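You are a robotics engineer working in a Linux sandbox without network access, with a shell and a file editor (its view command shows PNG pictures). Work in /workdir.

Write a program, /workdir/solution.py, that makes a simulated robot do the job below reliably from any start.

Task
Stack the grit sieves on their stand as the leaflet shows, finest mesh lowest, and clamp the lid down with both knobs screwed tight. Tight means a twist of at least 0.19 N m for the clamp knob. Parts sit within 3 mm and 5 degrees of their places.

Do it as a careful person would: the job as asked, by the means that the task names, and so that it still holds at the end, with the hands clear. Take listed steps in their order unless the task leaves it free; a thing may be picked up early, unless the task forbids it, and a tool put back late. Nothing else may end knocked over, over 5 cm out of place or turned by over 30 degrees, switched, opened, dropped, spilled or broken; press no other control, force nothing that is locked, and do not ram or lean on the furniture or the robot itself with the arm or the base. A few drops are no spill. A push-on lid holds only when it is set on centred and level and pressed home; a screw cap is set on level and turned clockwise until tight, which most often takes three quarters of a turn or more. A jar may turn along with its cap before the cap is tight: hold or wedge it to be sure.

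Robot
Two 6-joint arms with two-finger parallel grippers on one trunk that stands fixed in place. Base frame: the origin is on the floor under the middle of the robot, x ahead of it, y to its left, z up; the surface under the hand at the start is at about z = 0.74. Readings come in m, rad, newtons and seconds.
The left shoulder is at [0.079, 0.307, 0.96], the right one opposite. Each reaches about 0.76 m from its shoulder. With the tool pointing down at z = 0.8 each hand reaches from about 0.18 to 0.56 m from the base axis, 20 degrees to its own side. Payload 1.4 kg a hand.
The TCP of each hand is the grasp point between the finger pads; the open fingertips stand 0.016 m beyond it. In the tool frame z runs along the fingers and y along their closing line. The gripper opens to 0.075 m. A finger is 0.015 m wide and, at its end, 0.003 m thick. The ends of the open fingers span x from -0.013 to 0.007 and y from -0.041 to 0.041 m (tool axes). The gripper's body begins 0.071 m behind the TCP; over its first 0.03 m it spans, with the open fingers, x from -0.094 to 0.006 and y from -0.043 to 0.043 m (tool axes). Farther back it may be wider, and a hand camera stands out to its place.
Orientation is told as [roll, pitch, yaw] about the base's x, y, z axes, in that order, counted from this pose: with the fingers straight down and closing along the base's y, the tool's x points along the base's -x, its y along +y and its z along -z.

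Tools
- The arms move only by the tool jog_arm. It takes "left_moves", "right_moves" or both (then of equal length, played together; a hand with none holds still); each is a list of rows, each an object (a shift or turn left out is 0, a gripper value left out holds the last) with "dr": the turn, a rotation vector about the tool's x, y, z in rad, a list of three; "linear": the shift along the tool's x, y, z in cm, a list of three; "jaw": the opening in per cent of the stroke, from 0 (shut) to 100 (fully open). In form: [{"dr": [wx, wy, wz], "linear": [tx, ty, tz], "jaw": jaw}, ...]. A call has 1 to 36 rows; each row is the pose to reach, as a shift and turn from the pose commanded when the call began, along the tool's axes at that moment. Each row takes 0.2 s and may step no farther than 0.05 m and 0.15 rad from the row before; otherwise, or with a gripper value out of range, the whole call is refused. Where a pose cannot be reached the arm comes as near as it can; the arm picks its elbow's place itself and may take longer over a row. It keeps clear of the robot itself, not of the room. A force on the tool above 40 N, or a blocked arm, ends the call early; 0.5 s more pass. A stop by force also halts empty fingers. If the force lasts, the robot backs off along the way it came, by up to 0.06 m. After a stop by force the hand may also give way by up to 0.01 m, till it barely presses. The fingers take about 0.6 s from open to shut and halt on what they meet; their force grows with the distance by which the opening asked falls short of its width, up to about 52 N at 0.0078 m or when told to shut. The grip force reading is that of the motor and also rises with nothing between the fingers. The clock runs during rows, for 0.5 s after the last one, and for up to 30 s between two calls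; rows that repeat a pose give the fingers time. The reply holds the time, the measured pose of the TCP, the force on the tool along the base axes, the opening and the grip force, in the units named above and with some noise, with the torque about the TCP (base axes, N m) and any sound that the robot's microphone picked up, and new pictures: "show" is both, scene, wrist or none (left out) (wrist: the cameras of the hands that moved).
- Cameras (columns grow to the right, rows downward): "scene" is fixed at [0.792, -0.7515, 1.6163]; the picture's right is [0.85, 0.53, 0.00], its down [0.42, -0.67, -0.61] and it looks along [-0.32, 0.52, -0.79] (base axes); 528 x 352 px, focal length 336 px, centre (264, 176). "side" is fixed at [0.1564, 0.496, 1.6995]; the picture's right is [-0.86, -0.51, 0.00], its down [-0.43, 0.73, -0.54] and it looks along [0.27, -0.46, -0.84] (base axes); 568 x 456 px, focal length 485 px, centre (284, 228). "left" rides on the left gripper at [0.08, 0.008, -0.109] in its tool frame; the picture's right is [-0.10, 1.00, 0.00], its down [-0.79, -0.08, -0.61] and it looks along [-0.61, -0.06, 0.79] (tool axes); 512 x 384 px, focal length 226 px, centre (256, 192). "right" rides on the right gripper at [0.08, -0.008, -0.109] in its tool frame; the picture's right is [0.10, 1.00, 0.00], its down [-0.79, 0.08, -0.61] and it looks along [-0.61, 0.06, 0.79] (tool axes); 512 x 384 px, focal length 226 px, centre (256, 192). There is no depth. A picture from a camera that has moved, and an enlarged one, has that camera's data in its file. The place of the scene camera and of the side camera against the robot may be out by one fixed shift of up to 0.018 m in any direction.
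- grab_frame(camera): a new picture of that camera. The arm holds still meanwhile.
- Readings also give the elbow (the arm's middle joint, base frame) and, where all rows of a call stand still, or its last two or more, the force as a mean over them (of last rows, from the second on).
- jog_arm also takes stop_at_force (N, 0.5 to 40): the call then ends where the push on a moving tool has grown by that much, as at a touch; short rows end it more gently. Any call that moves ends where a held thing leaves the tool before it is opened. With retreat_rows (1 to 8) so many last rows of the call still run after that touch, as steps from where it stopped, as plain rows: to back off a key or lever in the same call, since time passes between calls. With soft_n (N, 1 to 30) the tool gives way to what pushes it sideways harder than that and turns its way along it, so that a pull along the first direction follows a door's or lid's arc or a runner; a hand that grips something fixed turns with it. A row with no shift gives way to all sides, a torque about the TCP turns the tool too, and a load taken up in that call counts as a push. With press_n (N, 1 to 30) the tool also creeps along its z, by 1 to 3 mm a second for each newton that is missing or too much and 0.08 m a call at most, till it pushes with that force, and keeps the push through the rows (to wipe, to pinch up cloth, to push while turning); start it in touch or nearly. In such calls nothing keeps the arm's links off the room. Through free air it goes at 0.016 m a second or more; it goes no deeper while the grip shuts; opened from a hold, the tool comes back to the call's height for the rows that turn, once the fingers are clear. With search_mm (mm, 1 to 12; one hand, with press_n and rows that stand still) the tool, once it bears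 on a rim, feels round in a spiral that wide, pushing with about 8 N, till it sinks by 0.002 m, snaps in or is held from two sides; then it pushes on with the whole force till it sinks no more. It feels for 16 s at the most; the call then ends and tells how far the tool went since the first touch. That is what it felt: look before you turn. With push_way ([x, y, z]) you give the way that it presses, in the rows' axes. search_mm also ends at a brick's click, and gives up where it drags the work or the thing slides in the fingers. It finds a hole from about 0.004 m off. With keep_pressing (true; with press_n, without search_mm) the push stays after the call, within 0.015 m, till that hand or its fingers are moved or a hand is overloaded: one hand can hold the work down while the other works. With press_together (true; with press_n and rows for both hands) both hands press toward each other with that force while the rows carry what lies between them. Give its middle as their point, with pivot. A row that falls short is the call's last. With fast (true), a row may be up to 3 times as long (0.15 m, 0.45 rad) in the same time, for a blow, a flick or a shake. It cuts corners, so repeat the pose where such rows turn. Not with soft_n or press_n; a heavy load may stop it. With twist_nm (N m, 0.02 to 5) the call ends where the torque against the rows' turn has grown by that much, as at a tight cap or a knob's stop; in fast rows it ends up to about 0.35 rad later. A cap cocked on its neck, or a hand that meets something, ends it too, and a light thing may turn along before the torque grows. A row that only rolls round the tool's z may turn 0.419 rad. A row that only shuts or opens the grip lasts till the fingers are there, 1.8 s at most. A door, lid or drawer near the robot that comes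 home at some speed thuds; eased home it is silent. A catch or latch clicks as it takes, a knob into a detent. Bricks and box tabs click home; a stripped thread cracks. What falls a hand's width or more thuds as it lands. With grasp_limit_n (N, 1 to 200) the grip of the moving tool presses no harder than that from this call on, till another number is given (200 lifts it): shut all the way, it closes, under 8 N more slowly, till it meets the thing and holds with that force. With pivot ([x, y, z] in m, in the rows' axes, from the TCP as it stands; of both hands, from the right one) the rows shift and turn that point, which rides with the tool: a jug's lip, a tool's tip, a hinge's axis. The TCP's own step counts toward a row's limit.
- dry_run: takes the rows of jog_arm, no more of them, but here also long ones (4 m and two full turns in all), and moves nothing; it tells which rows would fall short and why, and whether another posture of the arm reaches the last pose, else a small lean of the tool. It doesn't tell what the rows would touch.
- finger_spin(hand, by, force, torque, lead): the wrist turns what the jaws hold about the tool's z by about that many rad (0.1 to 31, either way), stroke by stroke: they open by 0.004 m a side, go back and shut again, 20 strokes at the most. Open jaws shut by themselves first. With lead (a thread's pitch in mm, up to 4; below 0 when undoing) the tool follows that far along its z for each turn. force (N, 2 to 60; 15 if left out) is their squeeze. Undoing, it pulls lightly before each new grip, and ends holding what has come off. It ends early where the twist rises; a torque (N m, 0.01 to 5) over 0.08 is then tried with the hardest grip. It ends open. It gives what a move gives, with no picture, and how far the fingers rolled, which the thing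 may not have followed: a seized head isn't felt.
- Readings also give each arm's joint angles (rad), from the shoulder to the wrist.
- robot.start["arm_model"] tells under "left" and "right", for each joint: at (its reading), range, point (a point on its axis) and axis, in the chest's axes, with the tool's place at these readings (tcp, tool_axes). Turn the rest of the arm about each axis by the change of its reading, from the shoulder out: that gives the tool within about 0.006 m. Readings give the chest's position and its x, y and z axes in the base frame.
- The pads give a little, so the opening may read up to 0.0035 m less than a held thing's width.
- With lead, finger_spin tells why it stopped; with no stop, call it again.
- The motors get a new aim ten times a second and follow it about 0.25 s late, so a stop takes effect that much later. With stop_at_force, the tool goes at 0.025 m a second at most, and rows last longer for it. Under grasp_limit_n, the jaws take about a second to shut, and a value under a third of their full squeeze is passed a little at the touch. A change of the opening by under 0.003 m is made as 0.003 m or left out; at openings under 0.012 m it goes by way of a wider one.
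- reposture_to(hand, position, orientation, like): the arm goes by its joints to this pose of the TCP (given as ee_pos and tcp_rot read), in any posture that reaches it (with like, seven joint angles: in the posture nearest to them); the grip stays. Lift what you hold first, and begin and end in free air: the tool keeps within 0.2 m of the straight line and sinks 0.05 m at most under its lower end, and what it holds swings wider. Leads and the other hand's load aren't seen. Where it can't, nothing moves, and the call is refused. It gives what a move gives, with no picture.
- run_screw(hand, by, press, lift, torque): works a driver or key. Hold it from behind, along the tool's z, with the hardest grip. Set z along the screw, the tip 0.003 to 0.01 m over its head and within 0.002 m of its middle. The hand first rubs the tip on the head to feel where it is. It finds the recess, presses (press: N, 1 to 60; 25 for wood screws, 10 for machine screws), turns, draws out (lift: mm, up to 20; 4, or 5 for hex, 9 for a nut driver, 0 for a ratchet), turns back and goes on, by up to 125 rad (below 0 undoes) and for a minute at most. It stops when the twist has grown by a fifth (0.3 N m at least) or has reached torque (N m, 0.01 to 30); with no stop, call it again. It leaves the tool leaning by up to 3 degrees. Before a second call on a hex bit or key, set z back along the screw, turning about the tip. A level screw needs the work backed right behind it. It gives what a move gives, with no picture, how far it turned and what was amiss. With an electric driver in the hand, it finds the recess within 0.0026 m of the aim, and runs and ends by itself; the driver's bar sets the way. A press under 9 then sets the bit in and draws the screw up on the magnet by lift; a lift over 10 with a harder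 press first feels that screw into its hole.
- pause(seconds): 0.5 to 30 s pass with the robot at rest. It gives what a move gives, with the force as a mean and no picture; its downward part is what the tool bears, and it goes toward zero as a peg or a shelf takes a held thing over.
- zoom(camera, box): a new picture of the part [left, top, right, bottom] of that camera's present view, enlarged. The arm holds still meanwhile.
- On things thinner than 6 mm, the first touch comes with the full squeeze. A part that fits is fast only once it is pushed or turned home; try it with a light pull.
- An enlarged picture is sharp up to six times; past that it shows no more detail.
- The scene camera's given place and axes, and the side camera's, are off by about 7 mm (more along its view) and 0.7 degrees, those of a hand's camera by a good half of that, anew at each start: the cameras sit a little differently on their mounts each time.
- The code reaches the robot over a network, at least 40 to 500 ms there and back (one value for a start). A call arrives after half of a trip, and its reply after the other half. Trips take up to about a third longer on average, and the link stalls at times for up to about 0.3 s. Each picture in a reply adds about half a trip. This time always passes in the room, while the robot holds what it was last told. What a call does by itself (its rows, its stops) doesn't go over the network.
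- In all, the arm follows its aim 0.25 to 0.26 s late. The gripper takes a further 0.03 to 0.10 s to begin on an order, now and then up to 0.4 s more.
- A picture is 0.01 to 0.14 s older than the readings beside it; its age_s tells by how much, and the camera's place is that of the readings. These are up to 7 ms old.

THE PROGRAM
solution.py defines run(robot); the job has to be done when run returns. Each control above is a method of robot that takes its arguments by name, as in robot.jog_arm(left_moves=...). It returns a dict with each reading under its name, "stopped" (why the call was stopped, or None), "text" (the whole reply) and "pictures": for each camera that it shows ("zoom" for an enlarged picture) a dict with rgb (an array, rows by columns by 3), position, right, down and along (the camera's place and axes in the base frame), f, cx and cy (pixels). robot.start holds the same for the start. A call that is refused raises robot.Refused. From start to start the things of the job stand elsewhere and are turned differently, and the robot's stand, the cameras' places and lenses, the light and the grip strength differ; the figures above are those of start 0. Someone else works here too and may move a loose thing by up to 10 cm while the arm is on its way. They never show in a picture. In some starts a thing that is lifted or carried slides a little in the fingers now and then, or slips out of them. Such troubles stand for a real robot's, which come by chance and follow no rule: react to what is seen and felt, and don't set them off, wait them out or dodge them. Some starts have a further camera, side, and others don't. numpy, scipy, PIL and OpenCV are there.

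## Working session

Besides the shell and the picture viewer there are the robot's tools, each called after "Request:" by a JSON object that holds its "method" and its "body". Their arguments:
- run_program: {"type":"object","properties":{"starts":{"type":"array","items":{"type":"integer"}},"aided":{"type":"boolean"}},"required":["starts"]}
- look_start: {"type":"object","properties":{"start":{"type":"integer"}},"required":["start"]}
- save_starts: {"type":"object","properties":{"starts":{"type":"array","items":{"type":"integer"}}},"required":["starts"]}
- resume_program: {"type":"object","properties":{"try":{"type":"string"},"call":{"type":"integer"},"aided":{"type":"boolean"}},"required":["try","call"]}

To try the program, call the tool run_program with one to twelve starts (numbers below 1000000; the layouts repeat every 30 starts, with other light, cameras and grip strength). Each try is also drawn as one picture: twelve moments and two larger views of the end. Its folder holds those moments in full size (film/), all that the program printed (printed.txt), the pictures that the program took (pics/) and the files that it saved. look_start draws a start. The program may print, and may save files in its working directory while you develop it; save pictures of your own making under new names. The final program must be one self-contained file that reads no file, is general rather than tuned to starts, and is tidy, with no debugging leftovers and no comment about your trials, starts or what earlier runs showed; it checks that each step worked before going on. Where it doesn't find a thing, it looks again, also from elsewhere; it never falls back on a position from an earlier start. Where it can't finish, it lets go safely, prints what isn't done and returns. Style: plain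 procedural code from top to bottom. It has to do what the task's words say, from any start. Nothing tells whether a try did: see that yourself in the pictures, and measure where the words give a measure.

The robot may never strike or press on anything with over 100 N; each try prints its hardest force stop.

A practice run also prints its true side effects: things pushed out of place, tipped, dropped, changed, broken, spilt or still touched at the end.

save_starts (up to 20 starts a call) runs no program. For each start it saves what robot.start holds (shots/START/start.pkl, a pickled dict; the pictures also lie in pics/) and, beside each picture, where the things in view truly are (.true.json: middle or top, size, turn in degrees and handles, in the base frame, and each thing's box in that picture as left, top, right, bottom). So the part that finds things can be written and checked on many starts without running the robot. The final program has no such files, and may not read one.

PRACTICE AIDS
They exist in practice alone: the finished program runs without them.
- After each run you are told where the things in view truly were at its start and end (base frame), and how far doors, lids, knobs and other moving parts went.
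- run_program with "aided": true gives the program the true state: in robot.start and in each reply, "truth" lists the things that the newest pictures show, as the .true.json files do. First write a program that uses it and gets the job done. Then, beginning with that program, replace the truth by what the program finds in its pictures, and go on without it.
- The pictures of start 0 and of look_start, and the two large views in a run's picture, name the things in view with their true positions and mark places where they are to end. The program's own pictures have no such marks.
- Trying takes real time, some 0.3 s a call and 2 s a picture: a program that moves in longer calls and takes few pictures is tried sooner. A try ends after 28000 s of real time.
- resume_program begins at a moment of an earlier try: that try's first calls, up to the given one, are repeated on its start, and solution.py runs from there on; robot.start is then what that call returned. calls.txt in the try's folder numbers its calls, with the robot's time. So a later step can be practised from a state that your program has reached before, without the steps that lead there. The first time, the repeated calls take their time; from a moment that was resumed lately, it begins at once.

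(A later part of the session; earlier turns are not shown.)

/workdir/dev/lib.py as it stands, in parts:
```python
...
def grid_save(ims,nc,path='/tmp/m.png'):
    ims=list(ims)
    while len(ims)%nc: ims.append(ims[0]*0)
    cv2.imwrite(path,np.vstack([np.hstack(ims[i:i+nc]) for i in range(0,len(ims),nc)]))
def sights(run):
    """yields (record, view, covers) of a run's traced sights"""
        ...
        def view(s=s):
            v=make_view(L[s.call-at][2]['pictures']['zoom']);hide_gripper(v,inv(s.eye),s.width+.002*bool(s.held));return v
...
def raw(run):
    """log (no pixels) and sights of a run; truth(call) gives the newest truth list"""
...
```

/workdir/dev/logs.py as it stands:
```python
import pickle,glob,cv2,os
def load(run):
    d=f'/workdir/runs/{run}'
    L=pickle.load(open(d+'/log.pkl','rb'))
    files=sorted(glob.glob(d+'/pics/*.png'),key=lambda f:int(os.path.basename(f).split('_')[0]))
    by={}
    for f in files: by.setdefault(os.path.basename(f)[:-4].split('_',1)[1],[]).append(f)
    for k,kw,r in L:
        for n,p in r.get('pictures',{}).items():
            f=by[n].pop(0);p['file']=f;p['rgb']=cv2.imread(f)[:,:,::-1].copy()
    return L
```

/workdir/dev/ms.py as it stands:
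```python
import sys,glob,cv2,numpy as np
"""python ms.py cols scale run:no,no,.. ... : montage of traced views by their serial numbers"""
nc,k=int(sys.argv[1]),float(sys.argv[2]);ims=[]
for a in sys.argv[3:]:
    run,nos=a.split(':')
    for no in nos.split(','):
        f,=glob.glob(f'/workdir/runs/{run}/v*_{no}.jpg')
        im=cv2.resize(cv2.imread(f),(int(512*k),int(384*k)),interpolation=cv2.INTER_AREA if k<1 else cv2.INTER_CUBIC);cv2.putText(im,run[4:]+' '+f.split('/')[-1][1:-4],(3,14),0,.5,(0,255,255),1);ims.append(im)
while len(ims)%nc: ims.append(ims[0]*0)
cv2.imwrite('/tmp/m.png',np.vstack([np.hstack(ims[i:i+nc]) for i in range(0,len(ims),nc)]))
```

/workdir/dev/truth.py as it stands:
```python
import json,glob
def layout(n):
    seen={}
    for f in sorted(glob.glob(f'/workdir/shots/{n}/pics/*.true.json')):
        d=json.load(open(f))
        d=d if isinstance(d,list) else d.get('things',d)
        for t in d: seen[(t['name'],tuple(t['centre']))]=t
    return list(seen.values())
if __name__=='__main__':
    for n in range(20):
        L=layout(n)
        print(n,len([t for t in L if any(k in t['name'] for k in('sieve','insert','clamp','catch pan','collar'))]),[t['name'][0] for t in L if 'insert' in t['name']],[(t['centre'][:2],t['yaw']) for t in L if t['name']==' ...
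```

```bash
cd /workdir/runs; awk '$1>=240 && $1<=256' 020_start8/trace.txt | cut -c1-230; echo; awk '$1>=455 && $1<=470' 020_start8/trace.txt | cut -c1-230
```

```text
240   jog l 4 None  err [-0.3 0.1 -0.1] F [0.8 0.2 -0.7] M [0.02 0.02 0.03] w 2.3 
241   see frame sc 0.60 sh 0.83 d [-0.1 -0 0] tilt 0.2 sd [0.1 0 0.1] v0241_120.jpg
241   see frame sc 0.60 sh 0.83 d [-0.1 -0 0] tilt 0.2 sd [0.1 0 0.1] v0241_121.jpg
241   see frame sc 0.52 sh 0.37 d [-0.2 -0.8 -0.5] tilt 0.3 sd [0.1 0.1 0.1] v0241_122.jpg
241 miss [-0.8 -0.2 -0.4] tilt 0.235 yaw -0.245
242   jog l 6 None {'stop_at_force': 12} err [-0 -0.1 2.0] F [0.9 0.2 0.9] M [0.04 0.05 -0.03] w 2.3 
243   see frame sc 0.55 sh 0.76 d [0.1 0 -0.1] tilt 0.1 sd [0.1 0 0.1] v0243_123.jpg
243   see frame sc 0.55 sh 0.76 d [0.1 0 -0.1] tilt 0.1 sd [0.1 0 0.1] v0243_124.jpg
243 down [-0.7 -0.1 0.3] tilt 0.0613
244   jog l 4 0.022  err [1.4 -0.8 0.2] F [-0.7 0.3 0.6] M [0.02 0.03 0] w 22.3 
245   jog l 4 None  err [-0.1 0.3 -2.0] F [-0.1 0.7 -0.5] M [0 -0.01 -0.01] w 22.3 
246   see frame sc 0.55 sh 0.93 d [-0.4 -0.2 0] tilt 0.3 sd [0.1 0.1 0.1] v0246_125.jpg
246 plan blue insert right stops 0 ease 0.416 0.437 pitch 50.0 off [-0.009 0] to [0.499 0.126 0.874]
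247   jog l 22 None  err [1.0 1.0 0.9] F [-0.6 -0.9 0] M [0.03 -0.04 0.01] w 22.3 
248   jog r 18 0.03  err [6.0 2.6 29.2] F [-1.2 -0.2 1.3] M [-0.01 0 -0.04] w 29.6 
248 plan blue insert right stops 0 ease 0.416 0.437 pitch 50.0 off [-0.009 0] to [0.499 0.126 0.874]
249   jog r 4 0.03  err [5.5 2.2 27.7] F [-0.5 1.3 -0.2] M [0 0.01 -0.02] w 29.6 
249 plan blue insert right stops 0 ease 0.416 0.437 pitch 50.0 off [-0.009 0] to [0.499 0.126 0.874]
250   jog r 4 0.03  err [5.5 2.2 27.7] F [-0.9 1.4 -0.2] M [0.01 0.01 0.02] w 29.6 
250 plan blue insert right stops 0 ease 0.413 0.437 pitch 50.0 off [-0.009 0] to [0.499 0.126 0.874]
251   jog r 4 0.03  err [5.5 2.2 27.7] F [-0.4 -0.5 0] M [-0.03 0.02 -0.03] w 29.6 
251 plan blue insert right stops 0 ease 0.346 0.437 pitch 50.0 off [-0.009 0] to [0.499 0.126 0.874]
252   jog r 4 0.03  err [5.5 2.2 27.7] F [-0.7 0.4 -0.6] M [0.02 -0.01 -0.03] w 29.6 
252 plan blue insert right stops 1 ease 0.964 0.981 pitch 5.0 off [-0.004 0] to [0.36 -0.1 0.74]
253   jog r 12 0.03  err [0.4 0 -0.1] F [-1.1 0.8 0] M [-0.01 0.02 0.03] w 29.6 
255   see blue insert sc 0.67 sh 1.00 d [-0 -0.9 -0.2] tilt 0.1 sd [0.1 0 0.2] v0255_126.jpg
256   jog r 7 None  err [-0.5 1.3 1.6] F [-1.0 0.2 -0.3] M [0.03 0.02 0.02] w 29.6 

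455   see knob sc 0.60 sh 1.00 d [-0.9 -1.2 0.3] tilt 0.2 sd [0.1 0.1 0.1] v0455_249.jpg
455 plan tighten left stops 0 merit 0.423 pitch 30.0 range 82.5
456   jog r 26 None  err [1.1 0.8 1.4] F [0.5 -0.2 0.2] M [0.01 -0.01 0.04] w 39.4 
457   jog l 19 0.04  err [-4.7 -1.9 1.1] F [-1.6 -0.4 -0.2] M [0 0.03 -0.03] w 39.7 
458   see knob sc 0.58 sh 1.00 d [-0.2 1.0 -0.2] tilt 0.2 sd [0.2 0 0.1] v0458_250.jpg
459   jog l 4 None {'stop_at_force': 12} err [2.5 0.6 -0.8] F [2.4 -0.1 1.3] M [-0.01 0.03 -0.02] w 39.7 
460   see knob sc 0.56 sh 1.00 d [-0.3 -1.2 0.6] tilt 0.1 sd [0.2 0 0.1] v0460_251.jpg
461   jog l 4 None {'stop_at_force': 12} err [0.4 1.1 -0.4] F [1.4 0.3 0.8] M [0 0.02 -0.01] w 39.7 
462   jog l 8 None  err [0.5 0.1 1.7] F [-1.3 0.7 -0.7] M [-0.02 -0.02 0.02] w 39.7 
463   jog l 4 0  err [0.4 0.1 -0.1] F [-0.1 1.3 -0.4] M [-0.14 -0.05 -0.01] w 24.4 
464   jog l 17 None {'twist_nm': 0.25} err [0.8 0.2 0.7] F [-2.3 0.8 1.6] M [0.05 -0.18 0] w 24.4 
464 stroke 0.228 twist 0.00473 F [-2.3 0.8 1.6] off [0.882 0.129 0.756]
465   jog l 3 0.04  err [-0.7 -0.6 -1.5] F [0.7 0.8 0] M [0.01 0.01 0] w 40.3 
466   jog l 13 None  err [-0 0.5 1.0] F [-1.0 1.4 -0.8] M [0.04 0.01 -0.02] w 40.3 
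467   jog l 4 0  err [0.3 -0.5 0] F [-1.1 1.2 -0.7] M [-0.05 -0.07 -0.03] w 24.9 
468   jog l 17 None {'twist_nm': 0.25} err [-0.1 -0.5 0.8] F [-1.2 1.2 1.0] M [-0.08 0.04 0.03] w 24.9 
468 stroke 0.455 twist 0.022 F [-1.2 1.2 1.0] off [0.039 -0.53 0.912]
469   jog l 3 0.04  err [-0.5 0.9 -1.8] F [-0.4 1.2 0.5] M [0.01 0.01 0.01] w 39.7 
470   jog l 13 None  err [0.1 0.2 0.5] F [0 0.8 0.4] M [0.01 -0.01 -0.02] w 39.7 
```

```bash
cd /workdir/runs; awk '$1>=192 && $1<=262' 020_start11/trace.txt | cut -c1-170
```

```text
192   see frame sc 0.43 sh 0.58 d [0.6 -0.9 0.3] tilt 0.2 sd [0 0.3 0.2] v0192_69.jpg
192 plan yellow insert right stops 0 ease 0.264 0.787 pitch 50.0 off [-0.009 0] to [0.499 0.095 0.818]
193   jog l 25 None  err [0.4 1.3 -1.7] F [-0.5 0.1 -0.6] M [0.03 -0.01 -0.01] w 21.8 
194   jog r 28 0.03  err [2.0 0.2 4.2] F [-0.7 -0.1 -0.6] M [0 0 0] w 29.6 
196   see yellow insert sc 0.62 sh 0.85 d [-1.9 -0.2 0.3] tilt 0.2 sd [0.1 0.1 0.1] v0196_70.jpg
197   jog r 8 None  err [-2.0 0.3 -1.2] F [-0.6 -1.0 0.7] M [0.01 -0.01 0] w 29.6 
198   see yellow insert sc 0.65 sh 1.00 d [-2.2 0.9 0.2] tilt 0.2 sd [0.1 0.1 0] v0198_71.jpg
199   jog r 1 None  err [0.4 -0.5 -0.8] F [-0.9 -1.4 0.3] M [0.01 0 0] w 29.6 
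200   jog r 5 None {'stop_at_force': 12} err [-0.2 -0.3 0.7] F [-0.1 0 -0.5] M [0.01 0.01 0.01] w 29.6 
201   jog r 4 0  err [0 0.3 -0.6] F [2.0 0.1 1.6] M [-0.04 -0.01 -0.02] w 12.5 
201 width 12.5
202   jog r 9 None  err [-0.3 0.2 -3.2] F [0.7 -0.6 -1.1] M [0.01 -0.01 0.02] w 12.5 
203   see yellow insert sc 0.60 sh 0.86 d [1.1 0.2 0.6] tilt 0.6 sd [0.1 0.1 0] v0203_72.jpg
203   see yellow insert sc 0.59 sh 0.86 d [1.1 0.2 0.6] tilt 0.6 sd [0.1 0.1 0] v0203_73.jpg
204   jog r 26 None  err [-1.1 1.5 2.1] F [-0.1 -1.0 -0.1] M [0.02 0.01 0.05] w 12.5 
205   see yellow insert sc 0.53 sh 0.86 d [-0 0.1 -0.1] tilt 0.3 sd [0.2 0.1 0] v0205_74.jpg
205   see yellow insert sc 0.53 sh 0.86 d [-0 0.1 -0.1] tilt 0.3 sd [0.2 0.1 0] v0205_75.jpg
205   see frame sc 0.44 sh 0.71 d [-2.1 3.8 -0] tilt 0.1 sd [0.1 0 0.1] v0205_76.jpg
205 miss [1.1 -2.4 13.1] tilt 0.291 yaw 0.165
206   jog r 6 None  err [-0.3 -0.6 0.8] F [-0.3 0.6 -0.4] M [-0.04 -0.01 0.01] w 12.5 
207   jog r 4 None  err [0.2 -0.6 -1.1] F [-0.1 -1.0 -0.3] M [0.04 0.02 0.02] w 12.5 
208   jog r 4 None  err [0.1 -0.1 -0.1] F [-0.2 -0.5 -0.9] M [0.01 -0.02 -0.04] w 12.5 
209   see yellow insert sc 0.52 sh 0.86 d [-0.1 -0 0] tilt 0.2 sd [0.2 0 0] v0209_77.jpg
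209   see yellow insert sc 0.52 sh 0.86 d [-0.1 -0 0] tilt 0.2 sd [0.2 0 0] v0209_78.jpg
209   see frame sc 0.56 sh 0.49 d [-1.8 3.1 0.1] tilt 0.1 sd [0.1 0 0.1] v0209_79.jpg
209 miss [-0.3 0.4 -0.5] tilt 0.164 yaw -0.0264
210   jog r 11 None {'stop_at_force': 12} err [0.5 1.4 2.5] F [-0.3 -0.5 0.9] M [0 0.05 0.02] w 12.5 
211   see yellow insert sc 0.23 sh 0.18 d [-2.5 0.8 -1.6] tilt 0.4 sd [0.8 0.3 0.3] v0211_80.jpg
211   see yellow insert sc 0.34 sh 0.59 d [-5.2 -0.1 12.2] tilt 6.6 sd [0.4 0.2 0.1] v0211_81.jpg
211 down [-4.9 1.6 12.7] tilt 6.6
212   jog r 5 None  err [-0.4 0.1 -3.4] F [1.3 1.2 -0.2] M [0.04 0.02 -0.05] w 12.5 
213   jog r 5 None  err [-0.2 -0.3 -0.7] F [0.5 0.7 0.4] M [-0.01 0.02 -0.01] w 12.5 
214   see yellow insert sc 0.21 sh 0.83 d [-1.5 -4.8 -1.3] tilt 1.0 sd [0.4 0.2 0.1] v0214_82.jpg
214   see yellow insert sc 0.53 sh 0.86 d [6.7 1.2 -11.5] tilt 6.3 sd [0.2 0.1 0] v0214_83.jpg
214   see frame sc 0.49 sh 0.48 d [-1.0 3.6 0.9] tilt 0.1 sd [0.1 0.1 0.1] v0214_84.jpg
214 miss [8.4 -2.7 -2.2] tilt 6.3 yaw -0.509
215   jog r 5 None  err [0.9 -0.6 2.7] F [0 0.5 0.4] M [-0.01 -0.03 0] w 12.5 
216   jog r 4 None  err [0.8 -1.3 0.8] F [-0.9 -1.6 0.3] M [-0.03 0 -0.01] w 12.5 
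217   jog r 4 None  err [-0.1 0 0.2] F [0.2 -0.8 0] M [-0.01 0.01 0.01] w 12.5 
218   see yellow insert sc 0.50 sh 0.86 d [-0.3 -0.1 -0] tilt 0.1 sd [0.2 0.1 0] v0218_85.jpg
218   see yellow insert sc 0.51 sh 0.86 d [-0.3 -0.1 0] tilt 0.2 sd [0.2 0.1 0] v0218_86.jpg
218   see frame sc 0.59 sh 0.52 d [-1.4 3.7 0.2] tilt 0.1 sd [0.1 0 0] v0218_87.jpg
218 miss [0 -0.2 0.9] tilt 0.15 yaw 0.113
219   jog r 11 None {'stop_at_force': 12} err [-0.2 1.1 2.3] F [-0.1 -2.0 1.5] M [0 0.05 -0.03] w 12.5 
220   see yellow insert sc 0.17 sh 0.22 d [-1.5 2.8 -1.9] tilt 1.3 sd [1.3 0.8 0.4] v0220_88.jpg
220   see yellow insert sc 0.29 sh 0.64 d [-6.1 0.4 12.6] tilt 5.5 sd [0.6 0.4 0.1] v0220_89.jpg
220 down [-6.1 1.1 13.2] tilt 5.5
221   jog r 4 None  err [-0.7 -0.2 -5.3] F [-0.4 -0.8 -0.5] M [-0.02 0.01 0.03] w 12.5 
222   jog r 4 None  err [-0.9 1.0 -0.2] F [0.6 -0.3 -0.5] M [0.01 -0.03 -0.01] w 12.5 
223   see yellow insert sc 0.19 sh 0.80 d [3.6 -0.2 -0.6] tilt 2.7 sd [0.3 0.1 0.2] v0223_90.jpg
223   see yellow insert sc 0.54 sh 0.86 d [7.1 -0.1 -12.0] tilt 5.7 sd [0.2 0.1 0] v0223_91.jpg
223   see frame sc 0.46 sh 0.48 d [-0.4 2.6 1.2] tilt 0.1 sd [0.1 0.1 0.1] v0223_92.jpg
223 miss [5.3 -1.7 -2.2] tilt 5.7 yaw -0.243
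224   jog r 5 None  err [0.4 -0.5 2.2] F [-0.2 -1.0 -1.6] M [-0.01 -0.02 -0.03] w 12.5 
225   jog r 4 None  err [0.4 -0.5 -0.5] F [0.8 -0.3 -0.1] M [-0.02 0.03 0.01] w 12.5 
226   jog r 4 None  err [-0.1 -0 -1.6] F [0.1 -0.4 0] M [-0.02 0 -0.03] w 12.5 
227   see yellow insert sc 0.50 sh 0.86 d [-0.1 -0.2 0] tilt 0.2 sd [0.1 0.1 0] v0227_93.jpg
227   see yellow insert sc 0.50 sh 0.86 d [-0.1 -0.2 0] tilt 0.2 sd [0.1 0.1 0] v0227_94.jpg
227   see frame sc 0.63 sh 0.51 d [-1.8 3.5 0.5] tilt 0.1 sd [0.1 0 0.1] v0227_95.jpg
227 miss [0.8 -1.3 -0.8] tilt 0.212 yaw -0.0127
228   jog r 4 None  err [0.4 1.1 1.1] F [-0.9 -0.9 0] M [-0.01 0 0.01] w 12.5 
229   jog r 4 None  err [-0.7 -0.3 -1.5] F [-0.1 -0.4 -1.1] M [0.01 0 0.02] w 12.5 
230   jog r 4 None  err [0.5 0.6 1.2] F [-0.1 -1.3 0.6] M [0.01 -0.01 0.02] w 12.5 
231   see yellow insert sc 0.51 sh 0.86 d [0.1 0 -0] tilt 0.3 sd [0.2 0.1 0] v0231_96.jpg
231   see yellow insert sc 0.52 sh 0.86 d [0.1 0 -0] tilt 0.3 sd [0.2 0.1 0] v0231_97.jpg
231   see frame sc 0.63 sh 0.54 d [-1.5 3.3 0.2] tilt 0.1 sd [0.1 0 0] v0231_98.jpg
231 miss [0.4 0.4 1.4] tilt 0.268 yaw -0.235
232   jog r 11 None {'stop_at_force': 12} err [0.8 0.2 2.7] F [-2.1 -0.7 3.1] M [-0.01 0.12 -0.03] w 12.5 
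233   see yellow insert none v0233_99.jpg
233   see yellow insert none v0233_100.jpg
234   jog r 6 None  err [-0.7 0.3 -5.3] F [0.3 -0.6 -0.6] M [0 0 0.02] w 12.5 
235   jog r 4 None  err [0.5 0.4 3.4] F [-0.7 -1.2 0.7] M [-0.02 -0.01 -0.01] w 12.5 
236   see yellow insert sc 0.55 sh 0.86 d [0 0 0] tilt 0.2 sd [0.2 0.1 0] v0236_101.jpg
236   see yellow insert sc 0.55 sh 0.86 d [0 0 0] tilt 0.2 sd [0.2 0.1 0] v0236_102.jpg
236   see frame sc 0.46 sh 0.69 d [-1.0 4.3 0.1] tilt 0.1 sd [0.1 0 0.1] v0236_103.jpg
236 miss [3.6 -3.7 14.3] tilt 0.172 yaw 0.0325
237   jog r 6 None  err [-1.1 -0.5 -0.7] F [-0.2 0.4 -0.7] M [0 0 0.01] w 12.5 
238   jog r 4 None  err [0.4 0.4 0.5] F [-1.3 -0.8 -0.6] M [0.02 0.03 -0.01] w 12.5 
239   jog r 4 None  err [-0.2 -0.9 -2.4] F [0.7 0.5 -0.3] M [0.02 -0.02 -0.03] w 12.5 
240   see yellow insert sc 0.53 sh 0.86 d [-0.3 -0 0] tilt 0.3 sd [0.1 0 0] v0240_104.jpg
240   see yellow insert sc 0.53 sh 0.86 d [-0.3 -0 0] tilt 0.3 sd [0.1 0 0] v0240_105.jpg
240   see frame sc 0.62 sh 0.38 d [-0.8 4.4 0.3] tilt 0.2 sd [0.1 0 0.1] v0240_106.jpg
240 miss [-0.3 -1.2 -2.8] tilt 0.29 yaw 0.133
241   jog r 4 None  err [0.5 0.1 0.3] F [-0.4 -0.4 -0.4] M [-0.01 0.01 0] w 12.5 
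242   jog r 4 None  err [-0.9 0.3 0.2] F [0.5 -0.4 -0.4] M [-0.01 0.01 -0.04] w 12.5 
243   jog r 4 None  err [0.5 0.8 2.0] F [-0.7 -2.3 -0.2] M [0 -0.03 -0.01] w 12.5 
244   see yellow insert sc 0.56 sh 0.86 d [0.3 0 -0] tilt 0.2 sd [0.2 0 0] v0244_107.jpg
244   see yellow insert sc 0.56 sh 0.86 d [0.3 0 -0] tilt 0.2 sd [0.2 0 0] v0244_108.jpg
244   see frame sc 0.56 sh 0.53 d [-0.9 4.3 0.3] tilt 0.1 sd [0.1 0 0.1] v0244_109.jpg
244 miss [1.1 0.8 2.6] tilt 0.198 yaw -0.111
245   jog r 4 None  err [-1.4 -0.8 -2.2] F [0.4 1.4 0.2] M [-0.01 0 0] w 12.5 
246   jog r 4 None  err [0.2 0 1.2] F [-0.2 -0.4 -1.6] M [0.04 0 0] w 12.5 
247   see yellow insert sc 0.54 sh 0.86 d [-0.1 -0 0] tilt 0.1 sd [0.2 0 0] v0247_110.jpg
247   see yellow insert sc 0.54 sh 0.86 d [-0.1 -0 0] tilt 0.1 sd [0.2 0 0] v0247_111.jpg
247   see frame sc 0.56 sh 0.50 d [-0.9 4.3 0.4] tilt 0.1 sd [0.1 0 0.1] v0247_112.jpg
247 miss [0.4 0 1.3] tilt 0.0541 yaw -0.129
248   jog r 11 None {'stop_at_force': 12} err [1.9 0.6 2.7] F [0.2 0.8 1.3] M [-0.08 0.08 -0.05] w 12.5 
249   see yellow insert sc 0.24 sh 0.17 d [-1.6 1.0 -2.1] tilt 0.5 sd [0.8 0.3 0.3] v0249_113.jpg
249   see yellow insert sc 0.23 sh 0.56 d [-5.2 0.9 11.5] tilt 6.6 sd [0.6 0.3 0.1] v0249_114.jpg
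250   jog r 6 None  err [-1.3 0.5 -4.8] F [0.4 -0.3 0.5] M [0 0 -0.04] w 12.5 
251   jog r 3 None  err [0.9 0.5 2.9] F [0 0.4 0] M [0.02 -0.02 0.03] w 12.5 
252   see yellow insert sc 0.57 sh 0.86 d [0.1 0 -0] tilt 0.2 sd [0.2 0.1 0] v0252_115.jpg
252   see yellow insert sc 0.57 sh 0.86 d [0.1 0 -0] tilt 0.2 sd [0.2 0.1 0] v0252_116.jpg
252   see frame sc 0.47 sh 0.75 d [-1.4 4.7 0.4] tilt 0.1 sd [0.1 0 0.1] v0252_117.jpg
252 miss [2.5 -6.0 13.7] tilt 0.232 yaw -0.302
253   jog r 6 None  err [-0.1 -1.2 0.7] F [-0.3 -0.2 0] M [0.01 0.01 -0.01] w 12.5 
254   jog r 4 None  err [-0 1.1 -0.3] F [-0.4 -1.2 -0.2] M [0.05 -0.01 -0.02] w 12.5 
255   jog r 4 None  err [-0.5 -0.7 -2.3] F [0.6 0.9 0] M [-0.02 0.02 0.05] w 12.5 
256   see yellow insert sc 0.54 sh 0.86 d [-0.5 -0.1 0] tilt 0.3 sd [0.2 0.1 0] v0256_118.jpg
256   see yellow insert sc 0.54 sh 0.86 d [-0.5 -0.1 0] tilt 0.3 sd [0.2 0 0] v0256_119.jpg
256   see frame sc 0.62 sh 0.46 d [-1.0 4.7 1.0] tilt 0.2 sd [0.1 0 0.1] v0256_120.jpg
256 miss [-1.0 -1.0 -2.4] tilt 0.259 yaw -0.2
257   jog r 4 None  err [0.4 -0.6 -0] F [-0.6 -0.2 -0.4] M [0 0 0] w 12.5 
258   jog r 4 None  err [0.4 -0.4 0.5] F [0.3 0.2 -0.6] M [-0.02 -0.02 -0.04] w 12.5 
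259   jog r 4 None  err [0.1 -0 0.3] F [0.9 0.8 -0.4] M [-0.03 0 0] w 12.5 
260   see yellow insert sc 0.53 sh 0.86 d [0.3 0.1 -0] tilt 0.1 sd [0.2 0 0] v0260_121.jpg
260   see yellow insert sc 0.53 sh 0.86 d [0.3 0 -0] tilt 0.1 sd [0.2 0 0] v0260_122.jpg
260   see frame sc 0.58 sh 0.51 d [-1.4 4.6 0.3] tilt 0.1 sd [0.1 0 0.1] v0260_123.jpg
260 miss [0.8 0.1 1.1] tilt 0.12 yaw 0.0478
261   jog r 11 None {'stop_at_force': 12} err [-1.0 0.3 2.4] F [-0.6 -0.1 1.5] M [0.03 0.07 0] w 12.5 
262   see yellow insert sc 0.09 sh 0.22 d [-0.9 1.4 -1.9] tilt 1.0 sd [1.0 0.4 0.4] v0262_124.jpg
262   see yellow insert sc 0.23 sh 0.54 d [-6.6 0.4 11.4] tilt 7.3 sd [0.7 0.3 0.1] v0262_125.jpg
```

```bash
cd /workdir/dev; python ms.py 3 1 020_start11:79,80,81,88,89,99; python - <<'E'
import sys;sys.path.insert(0,'/workdir/dev')
from lib import *
L,S,truth=raw('020_start11')
for c in (209,211,220,233,262):
    for t in L[c][2].get('truth') or []:
        if 'yellow' in t['name'] or ('frame' in t['name'] and t['foot_top_z'][0]>.78): print(c,t['name'],t['centre'],t['foot_top_z'],{k:v for k,v in t.items() if 'tilt' in k})
E
```

```text
209 sieve frame [0.489, 0.103, 0.8] [0.782, 0.818] {'tilt': 0}
209 yellow mesh insert [0.489, 0.103, 0.86] [0.848, 0.873] {'tilt': 0}
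209 sieve frame [0.489, 0.102, 0.828] [0.81, 0.846] {'tilt': 0}
211 sieve frame [0.489, 0.103, 0.8] [0.782, 0.818] {'tilt': 0}
211 yellow mesh insert [0.49, 0.104, 0.83] [0.818, 0.842] {'tilt': 0}
211 sieve frame [0.49, 0.103, 0.828] [0.81, 0.846] {'tilt': 0}
220 sieve frame [0.489, 0.103, 0.8] [0.782, 0.818] {'tilt': 0}
220 yellow mesh insert [0.489, 0.103, 0.83] [0.818, 0.843] {'tilt': 1}
220 sieve frame [0.488, 0.103, 0.828] [0.81, 0.846] {'tilt': 0}
233 sieve frame [0.489, 0.103, 0.8] [0.782, 0.818] {'tilt': 0}
233 yellow mesh insert [0.491, 0.104, 0.83] [0.818, 0.842] {'tilt': 0}
233 sieve frame [0.49, 0.103, 0.828] [0.81, 0.846] {'tilt': 0}
262 sieve frame [0.489, 0.104, 0.8] [0.782, 0.818] {'tilt': 0}
262 yellow mesh insert [0.489, 0.106, 0.83] [0.818, 0.842] {'tilt': 0}
262 sieve frame [0.489, 0.105, 0.828] [0.81, 0.846] {'tilt': 0}
```

View /tmp/m.png

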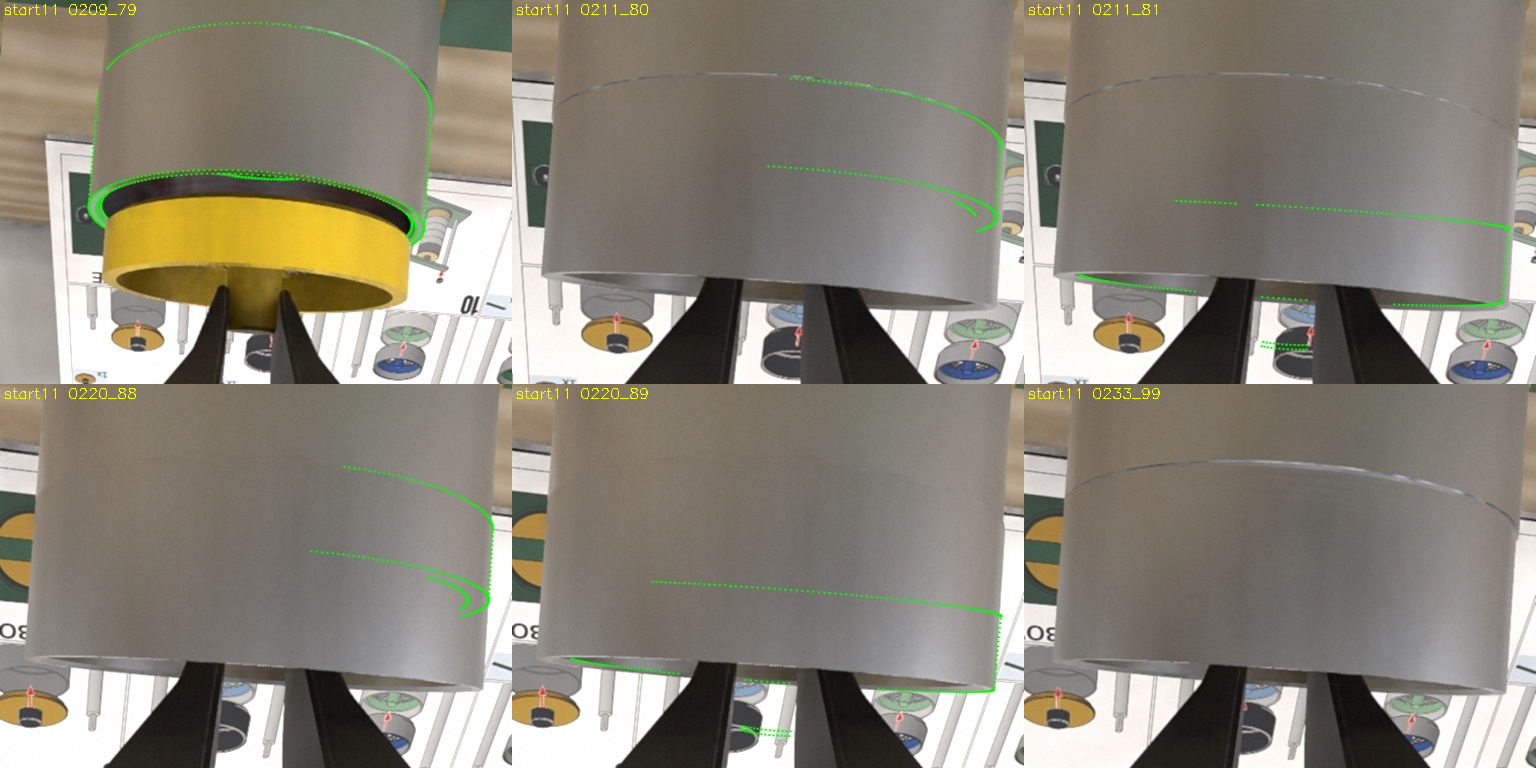

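```bash
cd /workdir/runs; awk '$1>=368 && $1<=432' 020_start15/trace.txt | cut -c1-170 | grep -v "see knob" | head -100
```

```text
368   see bar sc 0.63 sh 0.49 d [-0.2 2.7 0.4] tilt 0.6 sd [0.1 0.1 0.1] v0368_201.jpg
368 plan knob right stops 0 ease 0.662 0.626 pitch 45.0 off [-0.008 0] to [0.595 -0.078 0.981]
369   jog l 24 None  err [1.7 1.3 0.3] F [0.2 0 -1.0] M [-0.02 0 0] w 48.4 
370   jog r 19 0.04  err [-1.8 -1.1 -1.9] F [-0.4 0.1 1.3] M [-0.09 0.07 -0.04] w 39.6 
373   jog r 7 None  err [0.5 0.6 1.0] F [1.0 0.5 0.4] M [-0.02 0.04 0.01] w 39.6 
375   jog r 1 None  err [0.1 -0.4 0.5] F [-0.9 -0.5 0.7] M [0 0.02 0.01] w 39.6 
376   jog r 5 None {'stop_at_force': 12} err [-0.6 0.5 0.2] F [-0.3 -0.2 -0.5] M [0.02 0.04 0.02] w 39.6 
377   jog r 4 0  err [1.3 -0.5 0.2] F [-0.6 0 0.3] M [0.01 -0.01 0] w 24.2 
377 width 24.2
378   jog r 9 None  err [-0.7 0.9 -1.6] F [0.9 0.7 -0.7] M [0 -0.03 0.02] w 24.2 
380   jog r 18 None  err [0.5 -2.0 0.8] F [-1.2 -0.5 -0.4] M [0.02 0 -0.03] w 24.2 
381   see stand sc 0.39 sh 0.04 d [0.4 1.0 -1.2] tilt 0.0 sd [3.7 1.6 0.7] v0381_208.jpg
381 miss [-0.1 -3.0 18.3] tilt 0.329 yaw -0.334
382   jog r 7 None  err [0.6 -0.5 -1.6] F [1.1 0 0.7] M [0.01 0.02 0.01] w 24.2 
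383   jog r 4 None  err [0.2 -0.3 0.3] F [2.0 0.4 0.1] M [-0.01 0.01 -0.03] w 24.2 
384   see stand sc 0.43 sh 0.03 d [1.0 1.1 -0.6] tilt 0.0 sd [3.2 1.2 0.5] v0384_211.jpg
384 miss [-0.8 -0.1 -0.4] tilt 0.134 yaw 0.09
385   jog r 4 None  err [-0.2 0.4 1.8] F [-0.8 -1.1 -0.7] M [0.02 0.02 0] w 24.2 
386   jog r 4 None  err [-0.3 0.1 0.6] F [-0.6 0.3 -0.5] M [0.01 0 0.01] w 24.2 
387   see stand sc 0.44 sh 0.03 d [-0.1 0.8 -0.6] tilt 0.0 sd [3.4 1.3 0.5] v0387_214.jpg
387 miss [1.0 0.7 0.5] tilt 0.482 yaw -0.202
388   jog r 4 None  err [0.4 -0.1 -1.3] F [-0.2 0.4 0.7] M [-0.02 -0.01 0.02] w 24.2 
389   jog r 4 None  err [0.9 0.1 -0.4] F [-0.2 1.0 -0.2] M [-0.04 0.03 0.03] w 24.2 
390   jog r 4 None  err [-0.7 -0.5 -0.9] F [0.4 1.3 0.2] M [-0.01 -0.02 0] w 24.2 
391   see stand sc 0.27 sh 0.03 d [-0.6 0.6 -2.6] tilt 0.0 sd [3.5 1.7 0.8] v0391_217.jpg
391 miss [-0.2 -0 1.1] tilt 0.0136 yaw -0.0128
392   jog r 6 None {'stop_at_force': 12} err [0.6 -0.4 6.5] F [-4.4 -2.7 3.7] M [0 0.02 0] w 24.2 
393 down [0.3 -0.1 4.9] tilt 0.651
394   jog r 4 None  err [0.4 -0.7 -3.2] F [0.4 -0.6 -0.6] M [0.01 0.01 0.01] w 24.2 
395   jog r 3 None  err [-0.7 1.1 -0.6] F [-1.3 -0.9 -0.3] M [0.01 -0.02 0.02] w 24.2 
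396   see stand sc 0.44 sh 0.04 d [0.4 1.4 -1.2] tilt 0.0 sd [3.6 1.5 0.7] v0396_222.jpg
396 miss [-0.8 -0.2 17.1] tilt 0.355 yaw 0.108
397   jog r 6 None  err [0.7 0.4 -0.3] F [-1.2 1.0 -0.1] M [0 0 0] w 24.2 
398   jog r 4 None  err [-0.4 -0.1 -2.4] F [1.6 0.5 0.4] M [-0.01 0.02 0.03] w 24.2 
399   jog r 4 None  err [0.4 -0 1.1] F [-0.9 -1.0 0.2] M [0.01 -0.03 -0.02] w 24.2 
400   see stand sc 0.52 sh 0.03 d [1.0 0.8 -0.8] tilt 0.0 sd [3.2 1.2 0.5] v0400_225.jpg
400 miss [-0.7 0.7 0.5] tilt 0.0591 yaw 0.00033
401   jog r 4 None  err [-0.1 0.1 0.7] F [1.2 -0.2 -0.7] M [-0.01 0.01 -0.04] w 24.2 
402   see stand sc 0.45 sh 0.03 d [0.5 1.1 -0.7] tilt 0.0 sd [3.3 1.3 0.5] v0402_228.jpg
402 miss [0.5 -0.4 0.3] tilt 0.138 yaw 0.153
403   jog r 5 None {'stop_at_force': 12} err [0.1 -0.3 5.9] F [-3.0 -0.6 5.0] M [-0.02 0.03 -0.03] w 24.2 
404 down [0.4 -0.2 4.0] tilt 0.733
405   jog r 4 None  err [1.1 -0 -4.5] F [-1.6 -0.1 -0.1] M [-0.03 -0.04 0] w 24.2 
406   jog r 3 None  err [0.4 0.3 0] F [-2.0 0.3 -1.5] M [0.01 0.01 0.04] w 24.2 
407   see stand sc 0.42 sh 0.04 d [0.3 1.1 -1.2] tilt 0.0 sd [3.6 1.6 0.7] v0407_233.jpg
407 miss [-0.7 -1.9 17.6] tilt 0.206 yaw -0.168
408   jog r 6 None  err [-0.2 -1.1 -1.4] F [1.2 -0.1 -0.8] M [0 0.04 -0.02] w 24.2 
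409   jog r 4 None  err [0 -0.2 -0] F [-0.5 0.4 -0.8] M [-0.01 0.01 -0.03] w 24.2 
410   see stand sc 0.34 sh 0.03 d [-0.8 0.2 -1.9] tilt 0.0 sd [3.4 1.3 0.7] v0410_236.jpg
410 miss [1.0 1.0 0.7] tilt 0.286 yaw -0.0804
411   jog r 4 None  err [0.4 0.6 0.8] F [-2.1 -0.7 -0.7] M [0.01 -0.01 0.02] w 24.2 
412   jog r 4 None  err [-0.7 -0.4 -1.4] F [0.7 0.9 -0.1] M [0.01 0.01 0.03] w 24.2 
413   jog r 4 None  err [0.2 0.3 0.9] F [-0.9 -1.3 -0.9] M [0.03 0.01 -0.01] w 24.2 
414   see stand sc 0.42 sh 0.03 d [1.0 1.2 -0.9] tilt 0.0 sd [3.2 1.2 0.5] v0414_239.jpg
414 miss [-1.9 -0.8 -0.4] tilt 0.172 yaw -0.0956
415   jog r 4 None  err [0.6 0.8 1.5] F [-1.4 -0.5 -1.1] M [-0.01 0 0] w 24.2 
416   jog r 4 None  err [-0.8 -0.3 -1.4] F [0.3 1.0 -0.3] M [-0.03 0.01 0.01] w 24.2 
417   jog r 4 None  err [0.6 -0.2 1.8] F [-1.6 -0.3 -0.6] M [0.01 0 0] w 24.2 
418   see stand sc 0.28 sh 0.03 d [-0.2 1.2 -3.2] tilt 0.0 sd [3.4 1.9 0.8] v0418_242.jpg
418 miss [2.2 -0.3 4.0] tilt 0.179 yaw -0.0956
419   jog r 4 None  err [0.1 -1.2 -1.3] F [-0.2 0.1 0.8] M [-0.02 0.04 -0.05] w 24.2 
420   jog r 4 None  err [-0.1 0.5 0.3] F [-0.9 -0.2 -0.1] M [0.01 -0.03 0.06] w 24.2 
421   jog r 4 None  err [0 1.1 1.2] F [0.6 0.6 0.6] M [0 0.01 -0.01] w 24.2 
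422   see stand sc 0.45 sh 0.02 d [0.6 0.9 0.5] tilt 0.0 sd [4.7 2.0 1.0] v0422_245.jpg
422 miss [-0.8 0.6 -2.7] tilt 0.126 yaw -0.0277
423   jog r 4 None  err [-0.1 -0.2 0.1] F [-1.6 -0.4 0] M [0 -0.01 0.02] w 24.2 
424   see stand sc 0.41 sh 0.03 d [0.5 1.1 -0.8] tilt 0.0 sd [3.3 1.3 0.5] v0424_248.jpg
424 miss [0 -0.6 1.5] tilt 0.206 yaw -0.119
425   jog r 6 None {'stop_at_force': 12} err [-0.6 -0.1 6.3] F [-4.6 -1.6 6.9] M [-0.04 0.04 0.03] w 24.2 
426 down [-0.6 -0.7 4.3] tilt 0.46
427   jog r 4 None  err [0.6 -0.3 -5.7] F [-0.7 -0.3 -1.0] M [0.02 -0.02 -0.02] w 24.2 
428   jog r 3 None  err [0.7 0.2 0.2] F [-1.8 -0.9 0.3] M [-0.01 -0.03 0.01] w 24.2 
429   see stand sc 0.40 sh 0.04 d [0.6 1.4 -1.5] tilt 0.0 sd [3.7 1.7 0.7] v0429_253.jpg
429 miss [2.2 -0.7 17.8] tilt 0.358 yaw -0.107
430   jog r 6 None  err [-0.4 -0.2 -2.1] F [2.0 0.4 0] M [0.06 0.04 0.01] w 24.2 
431   jog r 4 None  err [0 0.1 0.7] F [1.0 0.9 0] M [0.02 0.05 0.03] w 24.2 
432   see stand sc 0.26 sh 0.02 d [1.9 -2.9 2.1] tilt 0.0 sd [5.0 2.4 0.8] v0432_256.jpg
432 miss [-1.6 4.6 -3.1] tilt 0.141 yaw 0.0271
```

```bash
cd /workdir/dev; cat k1.py; cat l1.py; python - <<'E'
import sys;sys.path.insert(0,'/workdir/dev')
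from lib import *
L,S,truth=raw('020_start15')
print(L[392][0],L[392][1]); print({k:v for k,v in L[392][2].items() if k not in('truth','pictures')})
E
```

```text
from lib import *
import lib
def bar_shape(hw,top=12):
    return new_shape(0.012, 0.095, [turned((4.85, 12), (0, 12), at=x) for x in (-POST, POST)], **slab(95, hw, top))
B=bar_shape(float(sys.argv[1]))
for n in (1,3,4,10,19):
    S=list(sights(f'017_start{n}'))
    idx=[i for i,s in enumerate(S) if s.name=='stand' and s.held=='knob']
    groups=[]
    for i in idx:
        if groups and i-groups[-1][-1]<6: groups[-1].append(i)
        else: groups.append([i])
    for g in groups:
        after=[s for s in S[g[-1]+1:g[-1]+8] if s.name=='knob' and s.fit]
        if len(after)<3: continue
        cam=S[g[-1]].camera;tru=after[0].fit.world[:3,3]
        ray=tru-cam[:3,3];el=np.degrees(np.arctan2(-ray[2],np.hypot(*ray[:2])));f=ray*[1,1,0]/np.hypot(*ray[:2]);l=np.cross(UP,f)
        def show(p): d=1000*(p-tru);return '[%5.1f %5.1f %5.1f]'%(d@f,d@l,1000*(p[2]-.973))
        print(f'start {n} elev {el:.0f} later knob',*[show(a.fit.world[:3,3]) for a in after[1:5:1]])
        for i in (g[0],g[1],g[-1]):
            s=S[i];v=s.view();x=POST*np.sign((inv(s.T)@np.r_[tru,1])[0]);top=np.array([x,0,.233])
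            cov=[c for c in s.cov if c[0] is not SHAPES['bar']]
            fb=locate(v,B,inv(s.camera)@s.T@upright(0,0,.221),.003,.003,.01,cov)
            line=f'   f{v.f:4.0f} map {show(carry(s.T,top))} stud {show(carry(s.fit.world,top))}'
            if fb:
                W=s.camera@fb.T@upright(0,0,-.221)
                line+=f' bar {show(carry(W,top))} sc {fb.score:.2f}'
                G=shifted(s.T,carry(W,top)-carry(s.T,top))
                f2=locate(v,SHAPES['stand'],inv(s.camera)@G,.001,.0005,.001,s.cov)
                if f2: line+=f' both {show(carry(s.camera@f2.T,top))}'
            print(line)
from lib import *
E=[]
for d in sorted(glob.glob('/workdir/runs/020_*')):
    run=d.split('/')[-1]
    if not os.path.exists(d+'/log.pkl'): continue
    L,S,truth=raw(run);line=run[9:]
    for i,s in enumerate(S):
        if s.name=='stand' and s.held in('frame','collar','lid') and s.fit:
            h=[x for x in S[i+1:i+5] if x.sds[2]==.01 and x.name!='stand' and x.fit]
            if not h: continue
            h=h[0];z=h.T[2,3]-TABLE+.03
            tr=truth(s.call,'stand',s.T[:3,3])[0]-truth(h.call,h.name,h.T[:3,3])[0]
            f=s.camera[:3,2]*[1,1,0];f/=np.linalg.norm(f);l=np.cross(UP,f)
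            em=1000*(s.T[:3,3]-h.fit.world[:3,3]-tr);ef=1000*(carry(s.fit.world,UP*z)-h.fit.world[:3,3]-tr)
            line+=' | %4.1f %4.1f / %4.1f %4.1f'%(em@f,em@l,ef@f,ef@l);E.append((em@f,em@l,ef@f,ef@l))
    print(line)
E=np.array(E);print(E.mean(0),E.std(0),np.percentile(abs(E),90,axis=0))
jog_arm {'right_moves': [{'dr': [-6.176962153973501e-06, -0.00013082024200517325, 9.65763056485788e-06], 'linear': [0.21147507444665425, 0.009117231638572365, 0.2275555319670719]}, {'dr': [-4.6960440481298986e-06, -0.00011248662211423261, 7.69705845564514e-06], 'linear': [0.4271999351628919, 0.018224273433459226, 0.4577755921409521]}, {'dr': [-3.2386173138909074e-06, -9.46365033398427e-05, 5.772870239583565e-06], 'linear': [0.6429129002050393, 0.027328439297313878, 0.6879453243402056]}, {'dr': [-1.803436072478912e-06, -7.724472763207919e-05, 3.883149688057812e-06], 'linear': [0.8586147730687665, 0.03642986341100274, 0.9180670231489163]}, {'dr': [-1.803436072478912e-06, -7.724472763207919e-05, 3.883149688057812e-06], 'linear': [0.8586147730687665, 0.03642986341100274, 0.9180670231489163]}, {'dr': [-1.803436072478912e-06, -7.724472763207919e-05, 3.883149688057812e-06], 'linear': [0.8586147730687665, 0.03642986341100274, 0.9180670231489163]}], 'stop_at_force': 12}
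{'stopped': None, 'text': "time_s: 814.8\nleft_ee_pos: [0.2051, 0.4492, 1.0383]\nleft_tcp_rot: [0.037, -0.213, 0.759]\nleft_force: [0.8, -0.4, 0.3]\nleft_mean force: [-0.03, 0.41, -0.44]\nleft_torque: [0.01, 0.0, 0.04]\nleft_grip_width: 0.0484\nleft_grip_force: 0.0\nleft_joint angles: [-0.77, -0.243, 0.0, 1.787, 1.382, 1.606, -0.01]\nleft_elbow: [0.0291, 0.2703, 1.2157]\nright_ee_pos: [0.5798, -0.0796, 0.9986]\nright_tcp_rot: [-0.03, -0.763, 0.349]\nright_force: [-4.4, -2.7, 3.7]\nright_mean force: [-2.8, -1.63, 5.07]\nright_torque: [0.0, 0.02, 0.0]\nright_grip_width: 0.0242\nright_grip_force: 59.1\nright_joint angles: [0.421, 0.656, 0.0, 1.019, 0.707, 1.649, 0.052]\nright_elbow: [0.225, -0.2261, 1.1691]\nright joints allow a turn about the tool's z of: [1.92, -2.094]\nchest position: [-0.0, -0.0001, 0.96]\nchest axes: [[1.0, 0.0, 0.0002], [0.0, 1.0, 0.0], [-0.0002, 0.0, 1.0]]", 'time_s': 814.8, 'left_ee_pos': [0.2051, 0.4492, 1.0383], 'left_tcp_rot': [0.037, -0.213, 0.759], 'left_force': [0.8, -0.4, 0.3], 'left_mean force': [-0.03, 0.41, -0.44], 'left_torque': [0.01, 0.0, 0.04], 'left_grip_width': 0.0484, 'left_grip_force': 0.0, 'left_joint angles': [-0.77, -0.243, 0.0, 1.787, 1.382, 1.606, -0.01], 'left_elbow': [0.0291, 0.2703, 1.2157], 'right_ee_pos': [0.5798, -0.0796, 0.9986], 'right_tcp_rot': [-0.03, -0.763, 0.349], 'right_force': [-4.4, -2.7, 3.7], 'right_mean force': [-2.8, -1.63, 5.07], 'right_torque': [0.0, 0.02, 0.0], 'right_grip_width': 0.0242, 'right_grip_force': 59.1, 'right_joint angles': [0.421, 0.656, 0.0, 1.019, 0.707, 1.649, 0.052], 'right_elbow': [0.225, -0.2261, 1.1691], "right joints allow a turn about the tool's z of": [1.92, -2.094], 'chest position': [-0.0, -0.0001, 0.96], 'chest axes': [[1.0, 0.0, 0.0002], [0.0, 1.0, 0.0], [-0.0002, 0.0, 1.0]]}
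```

```bash
cd /workdir/dev; python - <<'E'
import sys;sys.path.insert(0,'/workdir/dev')
from lib import *
ims=[]
for run,calls in (('020_start15',(391,393,424,426)),('020_start18',(470,560)),('020_start12',(475,520)),('020_start0',(390,))):
    S=[s for s in sights(run) if s.held=='knob']
    for c in calls:
        s=min(S,key=lambda s:abs(s.call-c));im=s.view().rgb[:,:,::-1].astype(np.uint8).copy();cv2.putText(im,f'{run} {s.call}',(3,14),0,.5,(0,255,255),1);ims.append(cv2.resize(im,(512,384)))
grid_save(ims,3)
E
```

```text
(no output)
```

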